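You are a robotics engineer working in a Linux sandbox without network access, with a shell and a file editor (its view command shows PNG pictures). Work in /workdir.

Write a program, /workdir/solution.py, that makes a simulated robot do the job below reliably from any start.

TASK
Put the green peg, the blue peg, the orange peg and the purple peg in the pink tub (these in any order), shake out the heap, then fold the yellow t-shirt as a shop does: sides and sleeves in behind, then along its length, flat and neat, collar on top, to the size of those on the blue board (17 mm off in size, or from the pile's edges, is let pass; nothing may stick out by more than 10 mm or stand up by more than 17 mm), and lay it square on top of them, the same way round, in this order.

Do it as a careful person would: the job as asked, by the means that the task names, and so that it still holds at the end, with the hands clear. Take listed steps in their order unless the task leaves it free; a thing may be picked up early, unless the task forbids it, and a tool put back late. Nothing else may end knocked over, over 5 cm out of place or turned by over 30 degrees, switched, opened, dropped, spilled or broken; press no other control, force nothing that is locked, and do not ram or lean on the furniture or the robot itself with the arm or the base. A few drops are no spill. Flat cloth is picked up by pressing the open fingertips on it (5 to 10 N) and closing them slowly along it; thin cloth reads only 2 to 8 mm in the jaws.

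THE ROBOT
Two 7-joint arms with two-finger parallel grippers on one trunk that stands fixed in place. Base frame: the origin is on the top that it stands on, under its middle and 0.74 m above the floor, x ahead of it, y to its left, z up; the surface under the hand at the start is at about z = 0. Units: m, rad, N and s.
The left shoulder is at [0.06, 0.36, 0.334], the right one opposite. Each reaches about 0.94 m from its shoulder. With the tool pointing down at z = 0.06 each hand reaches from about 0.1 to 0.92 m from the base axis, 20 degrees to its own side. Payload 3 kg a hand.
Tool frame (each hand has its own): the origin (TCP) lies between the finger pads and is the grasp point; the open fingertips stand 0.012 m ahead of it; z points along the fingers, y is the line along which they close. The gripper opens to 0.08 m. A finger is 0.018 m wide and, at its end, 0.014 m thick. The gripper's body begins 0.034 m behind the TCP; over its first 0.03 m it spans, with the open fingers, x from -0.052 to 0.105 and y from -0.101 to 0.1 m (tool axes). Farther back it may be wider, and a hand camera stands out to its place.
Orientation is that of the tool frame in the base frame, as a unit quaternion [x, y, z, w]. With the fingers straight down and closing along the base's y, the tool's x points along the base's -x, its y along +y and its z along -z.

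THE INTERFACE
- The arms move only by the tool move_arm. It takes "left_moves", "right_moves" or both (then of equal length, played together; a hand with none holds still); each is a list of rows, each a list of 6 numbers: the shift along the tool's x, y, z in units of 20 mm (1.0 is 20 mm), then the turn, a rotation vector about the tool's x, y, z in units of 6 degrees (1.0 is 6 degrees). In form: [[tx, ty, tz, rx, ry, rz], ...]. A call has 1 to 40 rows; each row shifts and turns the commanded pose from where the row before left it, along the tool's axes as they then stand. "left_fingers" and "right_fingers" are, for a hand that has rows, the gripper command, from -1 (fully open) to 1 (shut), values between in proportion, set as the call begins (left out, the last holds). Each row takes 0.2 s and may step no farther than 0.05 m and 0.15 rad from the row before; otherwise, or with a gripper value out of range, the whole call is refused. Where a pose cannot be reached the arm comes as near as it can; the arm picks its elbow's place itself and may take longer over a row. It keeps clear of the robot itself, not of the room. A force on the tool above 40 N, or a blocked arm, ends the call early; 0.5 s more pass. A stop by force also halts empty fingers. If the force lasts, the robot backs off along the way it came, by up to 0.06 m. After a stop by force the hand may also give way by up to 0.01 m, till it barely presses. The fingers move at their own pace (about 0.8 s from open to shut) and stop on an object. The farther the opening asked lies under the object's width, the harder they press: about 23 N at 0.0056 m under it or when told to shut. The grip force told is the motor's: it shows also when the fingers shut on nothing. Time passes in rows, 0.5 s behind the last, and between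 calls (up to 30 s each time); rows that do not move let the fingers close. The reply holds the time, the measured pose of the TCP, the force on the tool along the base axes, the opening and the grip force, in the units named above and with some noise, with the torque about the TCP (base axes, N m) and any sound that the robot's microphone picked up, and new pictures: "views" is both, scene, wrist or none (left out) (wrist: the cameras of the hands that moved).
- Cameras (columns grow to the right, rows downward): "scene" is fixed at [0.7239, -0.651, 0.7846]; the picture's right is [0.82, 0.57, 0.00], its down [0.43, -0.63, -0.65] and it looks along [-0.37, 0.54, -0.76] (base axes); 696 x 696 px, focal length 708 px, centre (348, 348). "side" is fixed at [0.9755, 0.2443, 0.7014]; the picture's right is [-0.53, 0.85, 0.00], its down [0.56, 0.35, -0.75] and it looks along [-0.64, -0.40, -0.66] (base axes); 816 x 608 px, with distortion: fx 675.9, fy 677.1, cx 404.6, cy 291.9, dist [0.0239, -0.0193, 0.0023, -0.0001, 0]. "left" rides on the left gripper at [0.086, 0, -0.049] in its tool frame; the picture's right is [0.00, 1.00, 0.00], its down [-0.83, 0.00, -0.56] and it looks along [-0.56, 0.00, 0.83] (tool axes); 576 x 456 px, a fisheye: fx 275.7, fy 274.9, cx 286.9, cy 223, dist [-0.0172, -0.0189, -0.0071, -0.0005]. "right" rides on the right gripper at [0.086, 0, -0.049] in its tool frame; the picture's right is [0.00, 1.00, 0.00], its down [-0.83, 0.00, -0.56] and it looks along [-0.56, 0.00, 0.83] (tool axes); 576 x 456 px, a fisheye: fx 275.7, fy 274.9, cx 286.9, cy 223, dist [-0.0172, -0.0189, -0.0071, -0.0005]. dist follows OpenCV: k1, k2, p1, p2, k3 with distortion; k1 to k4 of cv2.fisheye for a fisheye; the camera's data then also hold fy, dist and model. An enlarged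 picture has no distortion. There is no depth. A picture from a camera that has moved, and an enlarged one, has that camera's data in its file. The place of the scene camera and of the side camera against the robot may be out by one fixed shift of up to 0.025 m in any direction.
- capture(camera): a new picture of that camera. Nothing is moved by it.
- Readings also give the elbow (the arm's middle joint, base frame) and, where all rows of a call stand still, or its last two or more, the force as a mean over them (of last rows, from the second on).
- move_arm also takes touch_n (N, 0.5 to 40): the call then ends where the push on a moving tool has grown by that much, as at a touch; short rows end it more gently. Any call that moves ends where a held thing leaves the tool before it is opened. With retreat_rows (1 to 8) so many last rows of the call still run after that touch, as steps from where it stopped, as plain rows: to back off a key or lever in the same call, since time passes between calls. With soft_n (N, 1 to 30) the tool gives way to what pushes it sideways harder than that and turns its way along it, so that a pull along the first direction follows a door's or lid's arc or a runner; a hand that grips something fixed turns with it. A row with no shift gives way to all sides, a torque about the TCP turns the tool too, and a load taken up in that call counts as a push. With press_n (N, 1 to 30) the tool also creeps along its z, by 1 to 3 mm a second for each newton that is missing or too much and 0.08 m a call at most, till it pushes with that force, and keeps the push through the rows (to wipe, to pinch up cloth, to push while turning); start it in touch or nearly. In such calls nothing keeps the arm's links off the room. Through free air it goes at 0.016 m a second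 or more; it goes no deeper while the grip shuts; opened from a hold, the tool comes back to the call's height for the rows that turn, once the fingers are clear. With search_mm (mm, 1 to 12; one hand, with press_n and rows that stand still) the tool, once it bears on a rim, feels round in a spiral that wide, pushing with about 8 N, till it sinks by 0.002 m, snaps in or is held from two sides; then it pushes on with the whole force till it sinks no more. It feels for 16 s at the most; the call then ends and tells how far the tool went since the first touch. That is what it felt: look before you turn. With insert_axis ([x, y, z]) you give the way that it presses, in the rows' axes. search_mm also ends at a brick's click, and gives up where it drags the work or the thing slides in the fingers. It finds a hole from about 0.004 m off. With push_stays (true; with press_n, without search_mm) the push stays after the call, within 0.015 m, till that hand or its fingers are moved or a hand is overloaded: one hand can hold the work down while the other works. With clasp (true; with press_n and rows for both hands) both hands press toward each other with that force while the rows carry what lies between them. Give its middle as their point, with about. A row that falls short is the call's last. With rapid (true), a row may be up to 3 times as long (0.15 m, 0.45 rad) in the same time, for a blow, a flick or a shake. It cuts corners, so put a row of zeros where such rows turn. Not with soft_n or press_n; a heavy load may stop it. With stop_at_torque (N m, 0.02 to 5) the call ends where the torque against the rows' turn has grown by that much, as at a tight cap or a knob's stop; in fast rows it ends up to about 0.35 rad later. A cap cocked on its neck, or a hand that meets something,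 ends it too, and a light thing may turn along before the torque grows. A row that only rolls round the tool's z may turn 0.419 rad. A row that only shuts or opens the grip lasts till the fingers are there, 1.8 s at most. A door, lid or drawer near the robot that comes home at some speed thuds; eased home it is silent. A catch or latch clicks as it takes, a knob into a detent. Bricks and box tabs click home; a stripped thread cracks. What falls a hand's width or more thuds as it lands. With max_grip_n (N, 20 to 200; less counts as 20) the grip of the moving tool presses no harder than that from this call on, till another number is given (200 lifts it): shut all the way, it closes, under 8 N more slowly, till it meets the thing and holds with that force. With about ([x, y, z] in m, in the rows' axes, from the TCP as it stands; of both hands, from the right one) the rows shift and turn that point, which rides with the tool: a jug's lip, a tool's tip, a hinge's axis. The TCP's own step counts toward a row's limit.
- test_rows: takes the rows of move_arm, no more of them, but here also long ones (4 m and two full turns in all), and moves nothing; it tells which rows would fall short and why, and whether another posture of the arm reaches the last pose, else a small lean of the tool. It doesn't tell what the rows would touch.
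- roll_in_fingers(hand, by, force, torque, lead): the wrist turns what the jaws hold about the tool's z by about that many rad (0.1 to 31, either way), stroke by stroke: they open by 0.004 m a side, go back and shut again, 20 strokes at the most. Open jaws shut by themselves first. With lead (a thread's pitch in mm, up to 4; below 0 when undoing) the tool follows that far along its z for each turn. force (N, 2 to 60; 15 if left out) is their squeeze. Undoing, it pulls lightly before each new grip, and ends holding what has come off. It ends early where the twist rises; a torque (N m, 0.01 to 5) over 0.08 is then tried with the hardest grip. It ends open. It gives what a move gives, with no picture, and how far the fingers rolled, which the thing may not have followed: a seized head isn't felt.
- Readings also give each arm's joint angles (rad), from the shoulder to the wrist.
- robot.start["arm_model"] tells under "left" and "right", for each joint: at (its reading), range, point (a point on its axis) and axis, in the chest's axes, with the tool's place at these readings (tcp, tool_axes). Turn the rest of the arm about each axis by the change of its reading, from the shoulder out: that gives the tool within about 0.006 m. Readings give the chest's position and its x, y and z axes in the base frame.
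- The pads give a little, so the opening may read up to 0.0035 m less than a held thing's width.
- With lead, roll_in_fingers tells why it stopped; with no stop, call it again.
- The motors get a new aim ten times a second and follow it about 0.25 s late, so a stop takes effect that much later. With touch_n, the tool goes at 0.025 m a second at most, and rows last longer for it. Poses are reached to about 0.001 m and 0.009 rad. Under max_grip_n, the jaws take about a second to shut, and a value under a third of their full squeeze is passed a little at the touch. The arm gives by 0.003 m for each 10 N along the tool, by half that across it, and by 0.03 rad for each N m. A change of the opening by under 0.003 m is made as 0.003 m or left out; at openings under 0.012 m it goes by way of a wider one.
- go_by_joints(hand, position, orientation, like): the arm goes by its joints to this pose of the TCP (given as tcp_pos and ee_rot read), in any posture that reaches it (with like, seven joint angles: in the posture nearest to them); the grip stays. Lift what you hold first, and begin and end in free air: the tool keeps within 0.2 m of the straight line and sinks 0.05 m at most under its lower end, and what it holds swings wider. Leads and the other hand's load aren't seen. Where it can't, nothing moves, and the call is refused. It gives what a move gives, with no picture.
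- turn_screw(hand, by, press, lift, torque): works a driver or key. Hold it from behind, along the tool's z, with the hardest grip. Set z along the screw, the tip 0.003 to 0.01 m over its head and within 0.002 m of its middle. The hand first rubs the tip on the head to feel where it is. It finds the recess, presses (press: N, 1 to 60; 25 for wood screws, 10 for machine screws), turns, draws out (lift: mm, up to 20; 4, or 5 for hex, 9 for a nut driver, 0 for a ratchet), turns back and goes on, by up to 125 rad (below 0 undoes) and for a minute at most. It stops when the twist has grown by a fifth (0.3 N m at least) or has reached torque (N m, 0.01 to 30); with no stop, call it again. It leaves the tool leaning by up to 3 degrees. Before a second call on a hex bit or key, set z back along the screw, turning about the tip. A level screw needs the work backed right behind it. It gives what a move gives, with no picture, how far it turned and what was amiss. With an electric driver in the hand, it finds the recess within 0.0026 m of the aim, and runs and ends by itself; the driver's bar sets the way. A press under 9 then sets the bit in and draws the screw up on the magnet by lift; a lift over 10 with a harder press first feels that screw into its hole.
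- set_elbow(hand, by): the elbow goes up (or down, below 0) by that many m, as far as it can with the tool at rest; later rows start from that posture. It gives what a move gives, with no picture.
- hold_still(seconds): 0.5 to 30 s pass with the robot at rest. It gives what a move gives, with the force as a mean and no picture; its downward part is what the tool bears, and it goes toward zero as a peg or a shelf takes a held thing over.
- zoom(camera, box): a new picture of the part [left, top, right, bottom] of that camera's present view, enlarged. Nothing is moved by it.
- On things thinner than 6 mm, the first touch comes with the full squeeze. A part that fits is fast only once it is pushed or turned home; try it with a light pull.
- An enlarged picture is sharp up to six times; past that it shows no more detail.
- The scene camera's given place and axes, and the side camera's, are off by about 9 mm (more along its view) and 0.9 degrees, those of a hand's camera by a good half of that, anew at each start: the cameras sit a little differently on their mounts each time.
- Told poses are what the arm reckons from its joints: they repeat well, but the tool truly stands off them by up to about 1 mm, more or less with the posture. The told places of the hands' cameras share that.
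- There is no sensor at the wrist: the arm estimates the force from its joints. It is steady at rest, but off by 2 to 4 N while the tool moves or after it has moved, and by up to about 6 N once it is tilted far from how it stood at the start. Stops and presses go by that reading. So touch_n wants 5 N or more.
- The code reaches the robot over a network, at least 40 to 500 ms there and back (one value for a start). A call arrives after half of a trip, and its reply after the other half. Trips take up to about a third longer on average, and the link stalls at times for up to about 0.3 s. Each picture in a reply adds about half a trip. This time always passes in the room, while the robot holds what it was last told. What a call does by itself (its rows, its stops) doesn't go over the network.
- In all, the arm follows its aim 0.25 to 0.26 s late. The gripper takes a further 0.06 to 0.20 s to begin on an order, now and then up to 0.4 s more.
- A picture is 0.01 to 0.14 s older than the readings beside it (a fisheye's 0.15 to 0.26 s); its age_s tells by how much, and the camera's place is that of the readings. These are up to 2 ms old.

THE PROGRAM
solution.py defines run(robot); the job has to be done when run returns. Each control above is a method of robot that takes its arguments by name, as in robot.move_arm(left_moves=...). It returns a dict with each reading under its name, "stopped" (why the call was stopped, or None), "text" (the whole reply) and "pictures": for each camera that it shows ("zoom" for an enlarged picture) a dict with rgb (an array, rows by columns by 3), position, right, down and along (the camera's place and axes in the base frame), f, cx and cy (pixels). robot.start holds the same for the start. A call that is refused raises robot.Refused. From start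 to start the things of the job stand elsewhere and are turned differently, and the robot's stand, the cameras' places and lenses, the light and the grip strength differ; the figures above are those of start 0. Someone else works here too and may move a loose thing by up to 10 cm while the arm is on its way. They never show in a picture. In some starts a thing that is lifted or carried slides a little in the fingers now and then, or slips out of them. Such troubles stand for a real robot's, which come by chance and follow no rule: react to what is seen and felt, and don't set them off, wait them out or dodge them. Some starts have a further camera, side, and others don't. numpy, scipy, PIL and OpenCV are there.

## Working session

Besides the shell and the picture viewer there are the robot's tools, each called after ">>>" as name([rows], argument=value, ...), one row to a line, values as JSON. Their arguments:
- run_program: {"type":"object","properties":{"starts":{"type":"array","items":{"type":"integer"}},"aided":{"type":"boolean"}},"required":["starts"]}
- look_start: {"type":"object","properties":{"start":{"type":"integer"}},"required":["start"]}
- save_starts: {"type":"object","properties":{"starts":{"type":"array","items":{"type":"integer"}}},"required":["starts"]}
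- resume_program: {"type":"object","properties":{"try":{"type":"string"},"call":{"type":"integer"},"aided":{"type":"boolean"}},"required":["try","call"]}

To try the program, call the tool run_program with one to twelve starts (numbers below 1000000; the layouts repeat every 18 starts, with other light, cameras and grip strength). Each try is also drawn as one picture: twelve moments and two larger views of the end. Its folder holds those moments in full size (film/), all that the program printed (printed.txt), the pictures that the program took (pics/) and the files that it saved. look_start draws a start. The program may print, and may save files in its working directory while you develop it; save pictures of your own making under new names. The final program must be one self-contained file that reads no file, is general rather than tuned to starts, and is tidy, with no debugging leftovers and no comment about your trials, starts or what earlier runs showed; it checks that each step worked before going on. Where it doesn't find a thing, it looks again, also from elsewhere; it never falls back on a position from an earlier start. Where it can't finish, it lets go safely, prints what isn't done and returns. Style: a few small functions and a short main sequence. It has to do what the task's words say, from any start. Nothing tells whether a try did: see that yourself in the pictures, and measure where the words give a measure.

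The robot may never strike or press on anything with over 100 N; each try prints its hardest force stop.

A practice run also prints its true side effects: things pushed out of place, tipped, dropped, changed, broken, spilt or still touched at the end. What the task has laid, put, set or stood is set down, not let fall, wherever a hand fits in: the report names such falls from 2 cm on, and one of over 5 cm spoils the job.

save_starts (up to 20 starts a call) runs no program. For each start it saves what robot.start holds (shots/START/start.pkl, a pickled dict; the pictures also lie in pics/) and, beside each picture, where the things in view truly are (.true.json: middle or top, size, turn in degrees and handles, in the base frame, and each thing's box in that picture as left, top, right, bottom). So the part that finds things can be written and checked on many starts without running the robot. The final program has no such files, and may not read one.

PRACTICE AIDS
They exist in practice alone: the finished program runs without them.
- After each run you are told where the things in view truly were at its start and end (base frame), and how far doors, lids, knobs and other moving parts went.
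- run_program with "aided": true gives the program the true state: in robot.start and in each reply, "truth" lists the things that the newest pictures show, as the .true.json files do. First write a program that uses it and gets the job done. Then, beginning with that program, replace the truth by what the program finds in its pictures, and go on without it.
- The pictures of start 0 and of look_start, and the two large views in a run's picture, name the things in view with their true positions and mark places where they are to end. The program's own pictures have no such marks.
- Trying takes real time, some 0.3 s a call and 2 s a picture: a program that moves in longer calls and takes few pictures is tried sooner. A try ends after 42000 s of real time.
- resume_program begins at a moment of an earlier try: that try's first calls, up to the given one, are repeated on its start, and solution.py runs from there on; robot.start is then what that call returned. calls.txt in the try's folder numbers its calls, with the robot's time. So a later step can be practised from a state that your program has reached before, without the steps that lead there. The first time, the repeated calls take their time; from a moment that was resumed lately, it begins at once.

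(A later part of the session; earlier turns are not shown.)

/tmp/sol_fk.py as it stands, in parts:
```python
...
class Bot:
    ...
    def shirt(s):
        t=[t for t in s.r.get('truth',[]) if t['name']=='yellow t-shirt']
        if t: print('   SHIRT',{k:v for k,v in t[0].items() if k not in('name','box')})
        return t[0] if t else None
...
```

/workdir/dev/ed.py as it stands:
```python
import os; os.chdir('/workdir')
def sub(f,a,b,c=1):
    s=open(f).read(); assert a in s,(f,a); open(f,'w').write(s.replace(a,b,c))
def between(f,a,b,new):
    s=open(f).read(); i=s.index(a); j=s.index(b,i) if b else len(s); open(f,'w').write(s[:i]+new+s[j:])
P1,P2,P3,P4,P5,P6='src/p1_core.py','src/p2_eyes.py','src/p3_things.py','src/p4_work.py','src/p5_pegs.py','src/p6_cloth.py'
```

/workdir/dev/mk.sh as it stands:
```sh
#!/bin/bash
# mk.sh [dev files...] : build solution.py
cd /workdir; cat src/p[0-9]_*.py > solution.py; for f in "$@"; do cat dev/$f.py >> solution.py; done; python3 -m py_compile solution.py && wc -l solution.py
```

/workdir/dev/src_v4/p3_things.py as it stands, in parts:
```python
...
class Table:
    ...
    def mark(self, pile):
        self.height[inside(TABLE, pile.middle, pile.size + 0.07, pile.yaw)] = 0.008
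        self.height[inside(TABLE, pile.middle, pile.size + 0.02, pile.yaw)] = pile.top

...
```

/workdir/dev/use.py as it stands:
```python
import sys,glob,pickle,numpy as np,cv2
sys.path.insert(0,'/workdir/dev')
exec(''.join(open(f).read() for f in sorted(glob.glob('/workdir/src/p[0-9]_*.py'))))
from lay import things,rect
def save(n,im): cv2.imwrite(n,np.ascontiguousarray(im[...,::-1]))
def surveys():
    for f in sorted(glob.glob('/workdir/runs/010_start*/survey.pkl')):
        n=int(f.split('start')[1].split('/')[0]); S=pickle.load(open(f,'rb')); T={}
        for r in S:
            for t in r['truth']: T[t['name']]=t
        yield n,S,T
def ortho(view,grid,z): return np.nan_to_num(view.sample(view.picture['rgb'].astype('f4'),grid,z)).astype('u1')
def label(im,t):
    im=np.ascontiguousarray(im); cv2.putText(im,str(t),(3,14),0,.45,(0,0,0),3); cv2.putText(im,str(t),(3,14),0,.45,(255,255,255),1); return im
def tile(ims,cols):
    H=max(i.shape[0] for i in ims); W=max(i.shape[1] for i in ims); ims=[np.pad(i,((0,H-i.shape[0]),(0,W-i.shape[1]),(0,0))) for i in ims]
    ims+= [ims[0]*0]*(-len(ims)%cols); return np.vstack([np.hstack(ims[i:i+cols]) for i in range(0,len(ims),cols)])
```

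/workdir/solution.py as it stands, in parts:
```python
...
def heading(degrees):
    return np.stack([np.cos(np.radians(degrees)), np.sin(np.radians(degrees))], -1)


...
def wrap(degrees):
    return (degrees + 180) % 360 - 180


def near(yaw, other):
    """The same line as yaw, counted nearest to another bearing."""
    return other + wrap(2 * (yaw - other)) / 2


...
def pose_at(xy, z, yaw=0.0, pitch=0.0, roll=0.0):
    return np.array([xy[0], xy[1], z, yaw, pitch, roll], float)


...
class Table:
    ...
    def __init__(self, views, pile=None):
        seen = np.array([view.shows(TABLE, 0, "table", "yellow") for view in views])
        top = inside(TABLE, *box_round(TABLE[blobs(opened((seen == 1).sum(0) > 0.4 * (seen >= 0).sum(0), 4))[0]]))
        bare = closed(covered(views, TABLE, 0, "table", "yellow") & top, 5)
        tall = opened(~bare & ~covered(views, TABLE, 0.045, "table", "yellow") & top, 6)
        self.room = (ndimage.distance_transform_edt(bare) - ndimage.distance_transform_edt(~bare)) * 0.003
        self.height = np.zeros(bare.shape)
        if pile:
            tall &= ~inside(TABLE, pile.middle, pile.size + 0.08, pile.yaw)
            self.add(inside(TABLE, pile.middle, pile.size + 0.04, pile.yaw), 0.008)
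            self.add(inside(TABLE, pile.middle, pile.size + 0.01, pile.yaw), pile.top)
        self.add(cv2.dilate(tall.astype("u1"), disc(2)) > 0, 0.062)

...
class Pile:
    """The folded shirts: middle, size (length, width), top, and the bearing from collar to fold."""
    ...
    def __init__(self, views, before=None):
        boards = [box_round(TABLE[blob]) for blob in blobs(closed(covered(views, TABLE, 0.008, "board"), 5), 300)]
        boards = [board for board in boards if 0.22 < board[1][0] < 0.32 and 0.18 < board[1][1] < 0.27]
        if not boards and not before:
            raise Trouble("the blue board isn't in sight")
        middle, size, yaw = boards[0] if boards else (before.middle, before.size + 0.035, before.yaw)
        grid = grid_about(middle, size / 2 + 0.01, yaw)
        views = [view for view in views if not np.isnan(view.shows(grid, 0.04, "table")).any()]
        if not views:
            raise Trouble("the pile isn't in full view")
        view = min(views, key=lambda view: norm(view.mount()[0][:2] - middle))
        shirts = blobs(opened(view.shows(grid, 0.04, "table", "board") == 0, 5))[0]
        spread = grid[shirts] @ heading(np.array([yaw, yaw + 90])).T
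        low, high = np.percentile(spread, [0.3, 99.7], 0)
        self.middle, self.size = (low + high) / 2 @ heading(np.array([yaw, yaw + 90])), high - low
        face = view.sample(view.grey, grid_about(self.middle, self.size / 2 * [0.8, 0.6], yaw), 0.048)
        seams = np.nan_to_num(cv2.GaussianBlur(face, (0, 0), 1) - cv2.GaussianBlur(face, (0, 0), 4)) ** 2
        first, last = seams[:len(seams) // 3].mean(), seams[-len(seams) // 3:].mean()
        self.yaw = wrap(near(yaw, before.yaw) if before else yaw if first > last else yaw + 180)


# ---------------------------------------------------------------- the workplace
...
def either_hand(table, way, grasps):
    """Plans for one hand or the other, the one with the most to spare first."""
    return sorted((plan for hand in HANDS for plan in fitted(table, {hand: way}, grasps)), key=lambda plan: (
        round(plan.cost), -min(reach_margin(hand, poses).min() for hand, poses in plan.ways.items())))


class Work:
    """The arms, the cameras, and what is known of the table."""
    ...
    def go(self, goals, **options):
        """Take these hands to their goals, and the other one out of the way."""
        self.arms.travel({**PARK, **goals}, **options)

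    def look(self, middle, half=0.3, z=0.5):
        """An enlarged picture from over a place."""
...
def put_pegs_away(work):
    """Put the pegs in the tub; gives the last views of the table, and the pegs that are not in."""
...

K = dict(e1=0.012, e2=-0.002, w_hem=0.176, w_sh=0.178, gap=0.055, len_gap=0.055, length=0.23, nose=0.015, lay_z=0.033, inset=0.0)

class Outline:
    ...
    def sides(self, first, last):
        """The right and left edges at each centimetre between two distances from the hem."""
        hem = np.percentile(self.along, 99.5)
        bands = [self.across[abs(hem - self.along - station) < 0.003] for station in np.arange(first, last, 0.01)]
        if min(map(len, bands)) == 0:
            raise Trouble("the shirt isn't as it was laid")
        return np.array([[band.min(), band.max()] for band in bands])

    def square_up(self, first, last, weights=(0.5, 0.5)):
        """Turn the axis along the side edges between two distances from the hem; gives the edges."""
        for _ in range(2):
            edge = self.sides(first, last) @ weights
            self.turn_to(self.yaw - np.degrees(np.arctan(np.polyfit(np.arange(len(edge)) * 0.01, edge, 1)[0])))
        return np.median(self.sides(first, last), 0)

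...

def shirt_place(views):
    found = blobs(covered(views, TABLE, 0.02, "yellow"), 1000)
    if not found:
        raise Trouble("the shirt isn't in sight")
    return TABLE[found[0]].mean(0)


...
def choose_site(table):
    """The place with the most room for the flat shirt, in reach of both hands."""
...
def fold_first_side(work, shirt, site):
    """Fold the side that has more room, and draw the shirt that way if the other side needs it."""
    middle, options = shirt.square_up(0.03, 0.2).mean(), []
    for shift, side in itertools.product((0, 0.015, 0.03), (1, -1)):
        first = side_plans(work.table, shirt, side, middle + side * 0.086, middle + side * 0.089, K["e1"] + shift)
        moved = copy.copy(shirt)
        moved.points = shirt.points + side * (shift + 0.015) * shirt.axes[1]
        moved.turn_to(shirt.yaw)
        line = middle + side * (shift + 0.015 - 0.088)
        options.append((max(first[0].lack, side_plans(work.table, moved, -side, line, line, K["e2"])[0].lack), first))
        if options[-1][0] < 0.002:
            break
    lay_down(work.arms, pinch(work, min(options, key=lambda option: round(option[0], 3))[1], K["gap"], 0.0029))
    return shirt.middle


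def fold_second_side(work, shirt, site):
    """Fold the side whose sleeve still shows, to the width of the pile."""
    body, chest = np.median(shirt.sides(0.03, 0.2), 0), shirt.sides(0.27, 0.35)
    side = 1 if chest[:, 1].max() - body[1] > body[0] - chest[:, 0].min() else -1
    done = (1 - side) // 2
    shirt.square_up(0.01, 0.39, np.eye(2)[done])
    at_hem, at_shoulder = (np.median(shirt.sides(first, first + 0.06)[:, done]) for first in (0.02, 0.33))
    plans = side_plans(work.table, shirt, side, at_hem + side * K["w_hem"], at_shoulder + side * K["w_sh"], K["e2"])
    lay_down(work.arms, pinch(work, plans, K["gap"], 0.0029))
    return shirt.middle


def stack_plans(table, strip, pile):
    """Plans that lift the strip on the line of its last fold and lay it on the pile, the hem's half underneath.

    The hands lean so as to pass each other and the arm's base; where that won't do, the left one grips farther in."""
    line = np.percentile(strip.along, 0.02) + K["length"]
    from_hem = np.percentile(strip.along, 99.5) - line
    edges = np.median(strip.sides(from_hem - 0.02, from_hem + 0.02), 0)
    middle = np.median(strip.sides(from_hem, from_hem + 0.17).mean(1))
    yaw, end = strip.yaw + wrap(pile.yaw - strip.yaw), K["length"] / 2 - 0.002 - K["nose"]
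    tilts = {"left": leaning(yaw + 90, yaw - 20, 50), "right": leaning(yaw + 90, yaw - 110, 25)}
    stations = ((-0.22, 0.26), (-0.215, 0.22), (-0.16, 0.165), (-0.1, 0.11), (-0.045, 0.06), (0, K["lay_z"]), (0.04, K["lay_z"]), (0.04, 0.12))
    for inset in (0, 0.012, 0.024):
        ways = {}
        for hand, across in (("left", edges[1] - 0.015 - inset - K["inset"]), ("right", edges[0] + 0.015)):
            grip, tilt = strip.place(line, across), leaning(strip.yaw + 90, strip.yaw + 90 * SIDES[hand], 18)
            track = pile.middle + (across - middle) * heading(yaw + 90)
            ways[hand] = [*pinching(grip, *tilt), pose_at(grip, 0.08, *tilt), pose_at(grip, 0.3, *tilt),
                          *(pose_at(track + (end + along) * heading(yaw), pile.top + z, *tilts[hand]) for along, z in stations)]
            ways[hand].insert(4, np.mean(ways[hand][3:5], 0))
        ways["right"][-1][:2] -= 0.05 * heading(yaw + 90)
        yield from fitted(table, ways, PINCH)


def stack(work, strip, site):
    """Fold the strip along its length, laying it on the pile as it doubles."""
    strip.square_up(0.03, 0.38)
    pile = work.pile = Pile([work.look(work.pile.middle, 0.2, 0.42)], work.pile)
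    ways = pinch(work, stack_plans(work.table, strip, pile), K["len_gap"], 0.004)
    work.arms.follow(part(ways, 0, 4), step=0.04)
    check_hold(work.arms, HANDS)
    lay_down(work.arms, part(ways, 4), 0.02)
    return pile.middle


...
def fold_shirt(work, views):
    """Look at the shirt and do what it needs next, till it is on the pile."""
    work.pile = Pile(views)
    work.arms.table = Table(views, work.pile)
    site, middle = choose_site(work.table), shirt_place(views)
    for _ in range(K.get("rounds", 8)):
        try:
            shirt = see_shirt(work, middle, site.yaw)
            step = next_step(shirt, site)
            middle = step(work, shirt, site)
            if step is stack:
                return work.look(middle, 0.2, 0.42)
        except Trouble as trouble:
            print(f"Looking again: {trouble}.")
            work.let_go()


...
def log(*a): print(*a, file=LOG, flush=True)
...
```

```bash
cd /workdir && PYTHONPATH=dev python3 - <<'E'
from ed import *
sub(P3,'''        self.yaw = wrap(near(yaw, before.yaw) if before else yaw if first > last else yaw + 180)''','''        self.yaw = wrap(near(yaw, before.yaw) if before else yaw if first > last else yaw + 180)
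        # The outline leaves out the collar's points and the rounding of the sides.
        self.middle, self.size = self.middle - 0.0055 * heading(self.yaw), self.size + [0.012, 0.008]''')
sub(P3,'before.size + 0.035','before.size + 0.025')
sub(P3,'pile.size + 0.08','pile.size + 0.07'); sub(P3,'pile.size + 0.04','pile.size + 0.03'); sub(P3,'pile.size + 0.01, pile.yaw), pile.top','pile.size, pile.yaw), pile.top')
between(P6,'K = dict(','\n','K = dict(e1=0.014, e2=0.0, w_hem=-0.012, w_sh=-0.012, gap=0.05, len_gap=0.055, length=0.0, nose=-0.002, lay_z=0.033, inset=0.0)')
sub(P6,'''    middle, options = shirt.square_up(0.03, 0.2).mean(), []''','''    middle, half, options = shirt.square_up(0.03, 0.2).mean(), work.pile.size[1] / 2 - 0.007, []''')
sub(P6,'middle + side * 0.086, middle + side * 0.089,','middle + side * half, middle + side * half,')
sub(P6,'(shift + 0.015 - 0.088)','(shift + 0.015 - half)')
sub(P6,'at_hem + side * K["w_hem"], at_shoulder + side * K["w_sh"]','at_hem + side * (work.pile.size[1] + K["w_hem"]), at_shoulder + side * (work.pile.size[1] + K["w_sh"])')
sub(P6,'''    line = np.percentile(strip.along, 0.02) + K["length"]''','''    line = np.percentile(strip.along, 0.02) + pile.size[0] + K["length"]''')
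sub(P6,'''    yaw, end = strip.yaw + wrap(pile.yaw - strip.yaw), K["length"] / 2 - 0.002 - K["nose"]''','''    yaw, drop = strip.yaw + wrap(pile.yaw - strip.yaw), pile.size[0] - K["len_gap"] / 2 - K["nose"]
    end = drop - pile.size[0] / 2''')
between(P6,'    stations = ((-0.22','    for inset','''    stations = [(-drop - 0.003, drop + 0.045), *np.linspace((-drop, drop + 0.005), (-0.045, 0.06), 4),
                (0, K["lay_z"]), (0.04, K["lay_z"]), (0.04, 0.12)]
''')
sub(P6,'''    pile = work.pile = Pile([work.look(work.pile.middle, 0.2, 0.42)], work.pile)
''','''    pile = see_pile(work)
''')
sub(P6,'''def shirt_place(views):''','''def see_pile(work):
    work.pile = Pile([work.look(work.pile.middle, 0.2, 0.42)], work.pile)
    return work.pile


def shirt_place(views):''')
sub(P6,'''    site, middle = choose_site(work.table), shirt_place(views)
''','''    site, middle = choose_site(work.table), shirt_place(views)
    see_pile(work)
''')
E
cat > dev/x5.py <<'E'
VARIANTS = {198: dict(), 219: dict(len_gap=0.045), 202: dict(lay_z=0.028), 207: dict(len_gap=0.065), 209: dict(), 211: dict(len_gap=0.045, lay_z=0.028)}
def MAIN(robot):
    work = Work(robot); views, left_out = put_pegs_away(work); log('LEFT OUT', left_out)
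    K['rounds'] = 7
    if fold_shirt(work, views) is None: return
    pile = work.pile
    for turn in (180, 90):
        yaw = pile.yaw + turn; DEV['snap'] = 1
        plans = either_hand(work.table, [pose_at(pile.middle - 0.17 * heading(yaw), 0.13, yaw, -25)] * 2, {})
        plans = [p for p in plans if abs(wrap(next(iter(p.ways.values()))[0][3] - yaw)) < 60 and p.lack < 0.002]
        if plans:
            with suppress(Trouble): work.go({h: w[0] for h, w in plans[0].ways.items()})
    work.go({})
E
dev/mk.sh; (cd dev; OMP_NUM_THREADS=1 timeout 500 python3 dry.py 0 3 > o1.txt 2>&1 & OMP_NUM_THREADS=1 timeout 500 python3 dry.py 4 11 > o2.txt 2>&1; wait; cat o1.txt o2.txt); dev/mk.sh log x5; grep -n "while" solution.py
```

```text
1159 solution.py
0 
   stack #1 lack 0.000 cost 2 t 1.7 {'l': [(-40, -18, 0), (-40, -16, 1), (-50, 38, -45), (-46, 18, -47)], 'r': [(140, -18, 0), (140, -21, -1), (131, -34, -17), (134, -23, -8)]}
   calls 48 time 161
3 
   stack #1 lack 0.002 cost 40 t 1.0 {'l': [(-225, 43, 0), (-224, 20, 1), (-250, -47, 47), (-225, -40, 24)], 'r': [(136, 3, 0), (135, -20, -1), (113, -38, -6), (117, -32, -8)]}
   calls 48 time 167
4 
   stack #1 lack 0.000 cost 11 t 1.3 {'l': [(-45, 0, 0), (-45, -18, 0), (-70, 35, -55), (-60, 17, -47)], 'r': [(135, -23, 0), (135, -18, 0), (113, -26, -11), (120, -24, -9)]}
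   calls 48 time 159
11 
   stack #5 lack 0.001 cost 156 t 3.8 {'l': [(-41, -3, 0), (-39, -24, -2), (-44, 55, -58), (-39, 42, -57)], 'r': [(-40, 43, 0), (-39, 22, 1), (-47, 75, 31), (-40, 65, 27)]}
   calls 48 time 160
1245 solution.py
```

```bash
cd /workdir; ls; wc -l solution.py src/*
```

```text
__pycache__
dev
pics
runs
shots
solution.py
src
start0
  1245 solution.py
   284 src/p1_core.py
   140 src/p2_eyes.py
    97 src/p3_things.py
   149 src/p4_work.py
   115 src/p5_pegs.py
   374 src/p6_cloth.py
  2404 total
```

```bash
cd /workdir; cat src/p1_core.py src/p2_eyes.py
```

```text
"""Put four pegs in a tub, shake out a t-shirt, fold it and lay it on a pile.

A pose is [x, y, z, yaw, pitch, roll] (m, degrees). With no pitch or roll the fingers point down and close along
yaw + 90, and the hand's camera looks toward yaw; a positive pitch raises the camera's side.
"""
import copy
import itertools
import re
from collections import namedtuple
from contextlib import suppress

import cv2
import numpy as np
from scipy import ndimage
from scipy.optimize import least_squares
from scipy.spatial.transform import Rotation

HANDS = ("left", "right")
SHOULDER = {"left": np.array([0.06, 0.36, 0.334]), "right": np.array([0.06, -0.36, 0.334])}
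WRIST_MIDDLE = {"left": -47, "right": 45}  # yaw, from the arm's bearing, in the middle of the last joint's range
PARK = {"left": np.array([0.3, 0.66, 0.32, 0, 0, 0]), "right": np.array([0.38, -0.58, 0.32, 15, 0, 0])}
DOWN = Rotation.from_quat([0, 1, 0, 0])
LENS = np.array([0.086, 0, -0.049])
TRAVEL_Z = 0.15
FOLDED = 0.228  # the least distance of a wrist from its shoulder
# Spheres (x, y, z, radius; tool frame) that enclose a gripper and its wrist.
HAND_SPHERES = np.array([[0, y, -0.066, 0.04] for y in (-0.07, -0.025, 0.025, 0.07)]
                        + [[0, 0, z, 0.055] for z in (-0.13, -0.19, -0.25)]
                        + [[0, y, -0.01, 0.025] for y in (-0.025, 0.025)]
                        + [[0.08, 0, -0.06, 0.035], [-0.028, 0, -0.055, 0.03], [-0.058, 0, -0.13, 0.04]])
# The mast and the arms' bases as upright posts with round tops: x, y, height, radius.
POSTS = np.array([[0, 0, 0.05, 0.055], [0, 0, 0.9, 0.03]]
                 + [[0.06, y, *size] for y in (0.36, -0.36) for size in ((0.1, 0.108), (0.36, 0.075))])
# Points on the underside of a gripper's body, camera and fingers.
UNDERSIDE = np.array([[x, y, -0.034] for x in (-0.022, 0.022) for y in np.linspace(-0.101, 0.101, 11)]
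                     + [[x, y, -0.06] for x in (-0.032, 0.032) for y in np.linspace(-0.101, 0.101, 5)]
                     + [[x, y, -0.034] for x in (-0.052, 0.05, 0.08, 0.105) for y in (-0.022, 0.022)]
                     + [[x, y, 0.003] for x in (-0.009, 0.009) for y in (-0.028, 0, 0.028)])


class Trouble(Exception):
    """A step did not go as planned."""


# ---------------------------------------------------------------- geometry

def heading(degrees):
    return np.stack([np.cos(np.radians(degrees)), np.sin(np.radians(degrees))], -1)


def bearing(vector):
    return np.degrees(np.arctan2(vector[..., 1], vector[..., 0]))


def wrap(degrees):
    return (degrees + 180) % 360 - 180


def near(yaw, other):
    """The same line as yaw, counted nearest to another bearing."""
    return other + wrap(2 * (yaw - other)) / 2


def norm(vectors):
    return np.linalg.norm(vectors, axis=-1)


def unit(vectors):
    return vectors / (norm(vectors)[..., None] + 1e-12)


def pose_at(xy, z, yaw=0.0, pitch=0.0, roll=0.0):
    return np.array([xy[0], xy[1], z, yaw, pitch, roll], float)


def raised(pose, z):
    return pose_at(pose, z, *pose[3:])


def rotation(poses):
    return Rotation.from_euler("ZYX", poses[..., 3:], degrees=True) * DOWN


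def on_tool(poses, points):
    """Base coordinates of points that ride with the tool, for each pose."""
    return poses[:, None, :3] + np.einsum("nij,kj->nki", rotation(poses).as_matrix(), points)


def wrist_turn(hand, poses):
    """How far the last joint stands from the middle of its range."""
    return poses[..., 3] - bearing(poses[..., :2] - SHOULDER[hand][:2]) - WRIST_MIDDLE[hand]


def unwound(hand, pose):
    """The same pose with its yaw counted within the last joint's range."""
    turn = wrist_turn(hand, pose)
    return pose + [0, 0, 0, wrap(turn) - turn, 0, 0]


def arm_joints(hand, poses):
    """With the elbow up: the wrist's centre and the elbow, from the shoulder, and the last joint's turn."""
    frames = rotation(poses).as_matrix()
    axis = frames[..., 2]
    flange = poses[:, :3] - 0.207 * axis - SHOULDER[hand]
    forearm = unit(flange * [1, 1, 0]) - [0, 0, 0.3]
    for _ in range(3):
        offset = unit(forearm - axis * np.sum(forearm * axis, 1, keepdims=True))
        wrist = flange - 0.088 * offset
        along = np.clip((norm(wrist) ** 2 - 0.0476) / (2 * norm(wrist)), -0.32, 0.32)[:, None]
        up = unit([0, 0, 1] - unit(wrist) * unit(wrist)[:, 2:])
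        elbow = unit(wrist) * along + up * np.sqrt(0.3266 ** 2 - along ** 2)
        forearm = unit(wrist - elbow) + 0.1 * up
    turn = -bearing(-np.einsum("ni,nij->nj", offset, frames)[:, :2] * [1, -1]) - WRIST_MIDDLE[hand]
    return wrist, elbow, wrist_turn(hand, poses) + wrap(turn - wrist_turn(hand, poses))


def reach_margin(hand, poses):
    """About how many metres the poses lie inside what the arm reaches."""
    wrist, _, turn = arm_joints(hand, poses)
    return np.min([norm(wrist) - FOLDED, 0.7 - norm(wrist), (155 - abs(turn)) / 500, (78 - abs(poses[:, 4])) / 100], 0)


def arm_spheres(hand, poses):
    """Centres and radii of spheres round the hand and the forearm."""
    wrist, elbow = arm_joints(hand, poses)[:2]
    forearm = SHOULDER[hand] + wrist[:, None] + np.linspace(0, 1, 5)[:, None] * (elbow - wrist)[:, None]
    return (np.concatenate([on_tool(poses, HAND_SPHERES[:, :3]), forearm], 1),
            np.concatenate([HAND_SPHERES[:, 3], [0.075] * 5]))


def arms_apart(paths):
    """The distance between the two arms at each step of their paths."""
    (left, left_radii), (right, right_radii) = (arm_spheres(hand, paths[hand]) for hand in HANDS)
    squares = norm(left)[..., None] ** 2 + norm(right)[:, None] ** 2 - 2 * left @ right.swapaxes(1, 2)
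    return (np.sqrt(abs(squares)) - left_radii[:, None] - right_radii).min((1, 2))


def body_margin(poses):
    """The distance of a gripper from the mast and from the arms' bases."""
    centres = on_tool(poses, HAND_SPHERES[:, :3])[:, :, None]
    offsets = centres - np.concatenate([np.broadcast_to(POSTS[:, :2], centres.shape[:2] + (len(POSTS), 2)),
                                        np.minimum(centres[..., 2:], POSTS[:, 2:3])], -1)
    return (norm(offsets) - POSTS[:, 3] - HAND_SPHERES[:, 3:]).min((1, 2))


def part(ways, first, last=None):
    return {hand: way[first:last] for hand, way in ways.items()}


def interpolate(waypoints, step=0.048, turn=0.145):
    """Rows for each hand from its first waypoint through the others, the hands keeping time."""
    rows = {hand: [] for hand in waypoints}
    for legs in zip(*(zip(way[:-1], way[1:]) for way in waypoints.values())):
        need = max(max(norm(b[:3] - a[:3]) / step, np.radians(np.hypot(*(b - a)[4:]) + abs(b[3] - a[3])) / turn)
                   for a, b in legs)
        for hand, (a, b) in zip(waypoints, legs):
            rows[hand] += list(np.linspace(a, b, max(1, int(np.ceil(need))) + 1)[1:])
    return {hand: np.array(path) for hand, path in rows.items()}


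def swing(hand, start, end):
    """Waypoints through free air: up, round the shoulder, and down."""
    a, b = (np.r_[norm(p[:2] - SHOULDER[hand][:2]), bearing(p[:2] - SHOULDER[hand][:2]), max(p[2], TRAVEL_Z), p[3:]]
            for p in (start, end))
    arc = [pose_at(SHOULDER[hand][:2] + p[0] * heading(p[1]), *p[2:]) for p in np.linspace(a, b, 3)]
    return [start] + arc + [end]


def camera_at(hand, position, yaw, pitch=22):
    """The pose that puts the hand's camera at a position."""
    pose = pose_at(position, position[2], yaw, pitch)
    pose[:3] -= rotation(pose).apply(LENS)
    return unwound(hand, pose)


# ---------------------------------------------------------------- moving

class Arms:
    """The robot's two arms; every move is checked before and after."""

    def __init__(self, robot):
        self.robot, self.state, self.table = robot, robot.start, None

    def pose(self, hand):
        angles = (Rotation.from_quat(self.state[hand + "_ee_rot"]) * DOWN.inv()).as_euler("ZYX", degrees=True)
        return unwound(hand, np.r_[self.state[hand + "_tcp_pos"], angles])

    def opening(self, hand):
        return self.state[hand + "_finger_gap"]

    def clear(self, paths):
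        """Whether the arms stay apart, or come no closer than at the ends of their paths."""
        count = len(next(iter(paths.values())))
        gaps = arms_apart({hand: np.vstack([self.pose(hand), paths.get(hand, [self.pose(hand)] * count)]) for hand in HANDS})
        return gaps.min() > min(0.013, gaps[0], gaps[-1]) - 0.003

    def rows(self, paths):
        """Paths of poses as the robot's rows."""
        rows = {}
        for hand, path in paths.items():
            poses = np.vstack([self.pose(hand), path])
            turns = rotation(poses)
            shifts = turns[:-1].inv().apply(np.diff(poses[:, :3], axis=0)) / 0.02
            rows[hand + "_moves"] = np.c_[shifts, (turns[:-1].inv() * turns[1:]).as_rotvec(True) / 6].tolist()
        return rows

    def holds(self, hand):
        return self.opening(hand) > 0.0006 and self.state[hand + "_grip_force"] > 3

    def route(self, waypoints, step=0.048):
        """Rows through waypoints; they rise over things, and bulge where an arm would fold too tightly."""
        paths = interpolate({hand: [self.pose(hand), *way] for hand, way in waypoints.items()}, step)
        for hand, path in paths.items():
            cramp = (FOLDED - norm(arm_joints(hand, path[:-1])[0])).clip(0) if len(path) > 1 else np.zeros(0)
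            path[:-1, :2] += 1.2 * cramp[:, None] * unit(path[:-1, :2] - SHOULDER[hand][:2])
            path[:, 2] -= self.table.headroom(path).clip(None, 0) if self.table else 0
        return interpolate({hand: [self.pose(hand), *path] for hand, path in paths.items()}, 0.049, 0.148)

    def shortfall(self, waypoints):
        """About how far the arms would fall short of waypoints; nothing moves."""
        for step in (0.048, 0.06, 0.08, 0.12, 0.3):
            paths = interpolate({hand: [self.pose(hand), *way] for hand, way in waypoints.items()}, step, 3 * step)
            if all(len(path) <= 40 for path in paths.values()):
                break
        text = self.robot.test_rows(**self.rows(part(paths, 0, 40)))["text"]
        return sum(0.004 * rows.count(",") + float(metres) + 0.1 * float(radians) for rows, metres, radians
                   in re.findall(r"short: row ([\d, ]+).*?by ([\d.]+) m and ([\d.]+) rad", text))

    def raise_elbows(self, hands):
        for hand in hands:
            sag = SHOULDER[hand][2] + arm_joints(hand, self.pose(hand)[None])[1][0, 2] - self.state[hand + "_elbow"][2]
            if sag > 0.035:
                self.state = self.robot.set_elbow(hand=hand, by=float(sag + 0.02))

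    def play(self, paths, opening=None, views="none", **options):
        """Run rows of poses, past any that are just out of reach; raise Trouble where the arms don't get there."""
        for _ in range(6):
            count = len(next(iter(paths.values())))
            fingers = {hand + "_fingers": float(np.clip(1 - opening / 0.04, -1, 1)) for hand in paths if opening is not None}
            try:
                self.state = self.robot.move_arm(**self.rows(part(paths, 0, 40)), **fingers, **options,
                                                 views=views if count <= 40 else "none")
            except self.robot.Refused as refusal:
                raise Trouble(f"a move was refused: {refusal}")
            if self.state["stopped"]:
                if "touch_n" in options or opening == 0:
                    return
                raise Trouble(f"a move was stopped: {self.state['stopped']}")
            done = min([int(row) for row in re.findall(r"as far as the arm can: row (\d+)", self.state["text"])] + [count, 40])
            miss = max(norm(self.pose(hand)[:3] - path[done - 1, :3]) for hand, path in paths.items())
            if done == count and miss < 0.012:
                return
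            if done == count or miss > 0.03:
                break
            self.raise_elbows(paths)
            paths = interpolate({hand: [self.pose(hand), *path[done:]] for hand, path in paths.items()}, 0.0499, 0.149)
        raise Trouble("a place is out of reach")

    def follow(self, waypoints, step=0.048, **options):
        self.play(self.route(waypoints, step), **options)

    def shut(self, hands, **options):
        """Shut the fingers and wait for their grip."""
        for _ in range(4):
            self.play({hand: np.tile(self.pose(hand), (3, 1)) for hand in hands}, opening=0, **options)
            if all(self.state[hand + "_grip_force"] > 6 for hand in hands):
                return

    def travel(self, goals, **options):
        """Take empty hands through free air, together or else one after the other."""
        ways = {hand: swing(hand, self.pose(hand), goal) for hand, goal in goals.items()}
        for waits in [None, *ways]:
            timed = {hand: way if waits is None else [way[0]] * 4 + way if hand == waits else way + [way[-1]] * 4
                     for hand, way in ways.items()}
            paths = self.route({hand: way[1:] + [way[-1]] for hand, way in timed.items()})
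            if self.clear(paths):
                return self.play(paths, **options)
        if all(goal is PARK[hand] for hand, goal in goals.items()):
            raise Trouble("the arms are in each other's way")
        self.travel(PARK)
        paths = self.route({hand: swing(hand, self.pose(hand), goal)[1:] + [goal] for hand, goal in goals.items()})
        if not self.clear(paths):
            raise Trouble("the arms are in each other's way")
        self.play(paths, **options)


# ---------------------------------------------------------------- seeing

CELL = 0.002
# Each colour as a range of directions (degrees) and of distances from the table's own colour, in log chroma.
COLOURS = {"table": (0, 360, 0, 0.17), "yellow": (80, 135, 0.2, 9), "green": (140, 195, 0.25, 9),
           "orange": (15, 78, 0.19, 9), "blue": (195, 255, 0.6, 9), "purple": (258, 310, 0.3, 9),
           "pink": (262, 325, 0.24, 0.8), "board": (200, 240, 0.56, 0.9), "white": (205, 250, 0.3, 0.55)}


class View:
    """One picture from a hand's camera."""

    def __init__(self, eyes, hand, picture, tool):
        self.eyes, self.hand, self.picture, self.tool = eyes, hand, picture, tool
        light = np.log(cv2.GaussianBlur(picture["rgb"].astype("f4"), (0, 0), 0.7) + 8)
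        self.grey, chroma = light.mean(2), -np.diff(light, axis=2)
        if hand not in eyes.table_colour:
            wood = chroma[(chroma.min(2) > 0.12) & (np.ptp(chroma, axis=2) < 0.3)]
            eyes.table_colour[hand] = np.median(wood, 0)
        self.chroma, self.sampled = (chroma - eyes.table_colour[hand]).astype("f4"), None

    def mount(self, error=None):
        """The camera's place and axes, put right by the error of its mount."""
        error = self.eyes.error[self.hand] if error is None else error
        axes = np.array([self.picture[name] for name in ("right", "down", "along")])
        return (self.picture["position"] + self.tool.apply(error[:3]),
                Rotation.from_rotvec(self.tool.apply(error[3:])).apply(axes))

    def pixels(self, points):
        """Where points show in the picture; far outside it where the fingers hide them."""
        position, axes = self.mount()
        x, y, z = np.moveaxis((points - position) @ axes.T, -1, 0)
        scale, picture = 1 / np.maximum(z, 1e-3), self.picture
        if "dist" in picture:
            angle = np.arctan2(np.hypot(x, y), z)
            scale = angle * np.polyval([*picture["dist"][::-1], 1], angle ** 2) / (np.hypot(x, y) + 1e-9)
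        pixels = np.stack([picture["cx"] + picture["f"] * scale * x,
                           picture["cy"] + picture.get("fy", picture["f"]) * scale * y], -1)
        return np.where(((y < 0.27 * z) & (z > 0.55 * np.hypot(x, y)))[..., None], pixels, -99).astype("f4")

    def sample(self, layer, grid, z):
        """A layer of the picture as it falls on a grid of places at one height; NaN where unseen."""
        pixels = self.pixels(np.dstack([grid, np.full(grid.shape[:2], z)]))
        return cv2.remap(layer, pixels, None, cv2.INTER_LINEAR, borderValue=(np.nan,) * 4)

    def shows(self, grid, z, *colours):
        """1 where one of the colours shows on the grid, 0 where none does, NaN where unseen."""
        key = grid.shape, *grid[0, :2].ravel(), z, *self.eyes.error[self.hand]
        if not self.sampled or self.sampled[0] != key:
            chroma = self.sample(self.chroma, grid, z)
            self.sampled = key, bearing(chroma) % 360, norm(chroma)
        _, hue, strength = self.sampled
        found = [(hue >= a) & (hue <= b) & (strength >= low) & (strength < high)
                 for a, b, low, high in map(COLOURS.get, colours)]
        return np.where(np.isnan(strength), np.nan, np.any(found, 0))


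def grid_about(middle, half, yaw=0.0, cell=CELL):
    """Places on the table round a point; rows run along yaw, columns to its left."""
    along, across = (np.arange(-round(h / cell), round(h / cell) + 1) * cell for h in np.broadcast_to(half, 2))
    return np.asarray(middle) + along[:, None, None] * heading(yaw) + across[None, :, None] * heading(yaw + 90)


TABLE = grid_about([0.5, 0], [0.62, 1.0], cell=0.003)


def disc(radius):
    return cv2.getStructuringElement(cv2.MORPH_ELLIPSE, (2 * radius + 1,) * 2)


def opened(mask, radius):
    return cv2.morphologyEx(mask.astype("u1"), cv2.MORPH_OPEN, disc(radius)) > 0


def closed(mask, radius):
    return cv2.morphologyEx(mask.astype("u1"), cv2.MORPH_CLOSE, disc(radius)) > 0


def blobs(mask, least=1):
    """The connected parts of a mask with at least so many cells, the largest first."""
    count, labels, stats, _ = cv2.connectedComponentsWithStats(mask.astype("u1"))
    return [labels == i for i in sorted(range(1, count), key=lambda i: -stats[i, 4]) if stats[i, 4] >= least]


def box_round(points):
    """The smallest rectangle round points: middle, (length, width), and the bearing of its length."""
    middle, size, yaw = cv2.minAreaRect(points.astype("f4"))
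    return np.array(middle), np.array(sorted(size)[::-1]), yaw if size[0] >= size[1] else yaw + 90


class Eyes:
    """The two hand cameras."""

    def __init__(self):
        self.error = {hand: np.zeros(6) for hand in HANDS}
        self.table_colour = {}

    def view(self, state, hand, name=None):
        return View(self, hand, state["pictures"][name or hand], Rotation.from_quat(state[hand + "_ee_rot"]))

    def calibrate(self, sightings):
        """Find the mounts' errors from (view, name, place) sightings of pegs that lie still."""
        rays = []
        for view, name, place in sightings:
            position, axes = view.mount()
            rays.append(axes @ (np.r_[place, PEG_Z] - position))
        names = np.array([name for _, name, _ in sightings])

        def misses(values):
            errors, places = dict(zip(HANDS, values.reshape(2, 6) * MOUNT_PLAY)), []
            for (view, _, _), ray in zip(sightings, rays):
                position, axes = view.mount(errors[view.hand])
                way = ray @ axes
                places.append(position[:2] + way[:2] * (PEG_Z - position[2]) / way[2])
            places, weights = np.array(places), 1 / (0.0005 + 0.003 * norm(np.array(rays)))
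            for name in set(names):
                places[names == name] -= np.average(places[names == name], 0, weights[names == name] ** 2)
            return np.r_[(places * weights[:, None]).ravel(), values]

        self.error = dict(zip(HANDS, least_squares(misses, np.zeros(12), loss="soft_l1").x.reshape(2, 6) * MOUNT_PLAY))


PEG_Z = 0.013
MOUNT_PLAY = np.array([0.004] * 3 + [0.007] * 3)


def pegs_in(view, colour, grid):
    """Middle and bearing of all that looks like a peg of that colour on the bare table."""
    seen, table, found = view.shows(grid, PEG_Z, colour), view.shows(grid, PEG_Z, "table") == 1, []
    glare = view.shows(grid, PEG_Z, "yellow" if colour == "orange" else colour)
    cell = norm(grid[1, 0] - grid[0, 0])
    for blob in blobs(closed(seen + glare > 0, 1), 0.0005 / cell ** 2):
        middle, (length, width), _ = box_round(grid[blob])
        rim = (cv2.dilate(blob.astype("u1"), disc(round(0.012 / cell))) > 0) & ~blob
        shaped = 0.052 < length < 0.095 and 0.011 < width < 0.048
        if shaped and seen[blob].mean() > 0.15 and table[rim].mean() > 0.35 and not np.isnan(seen[rim]).any():
            found.append((grid[blob].mean(0), bearing(np.linalg.eigh(np.cov(grid[blob].T))[1][:, 1])))
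    return found
```

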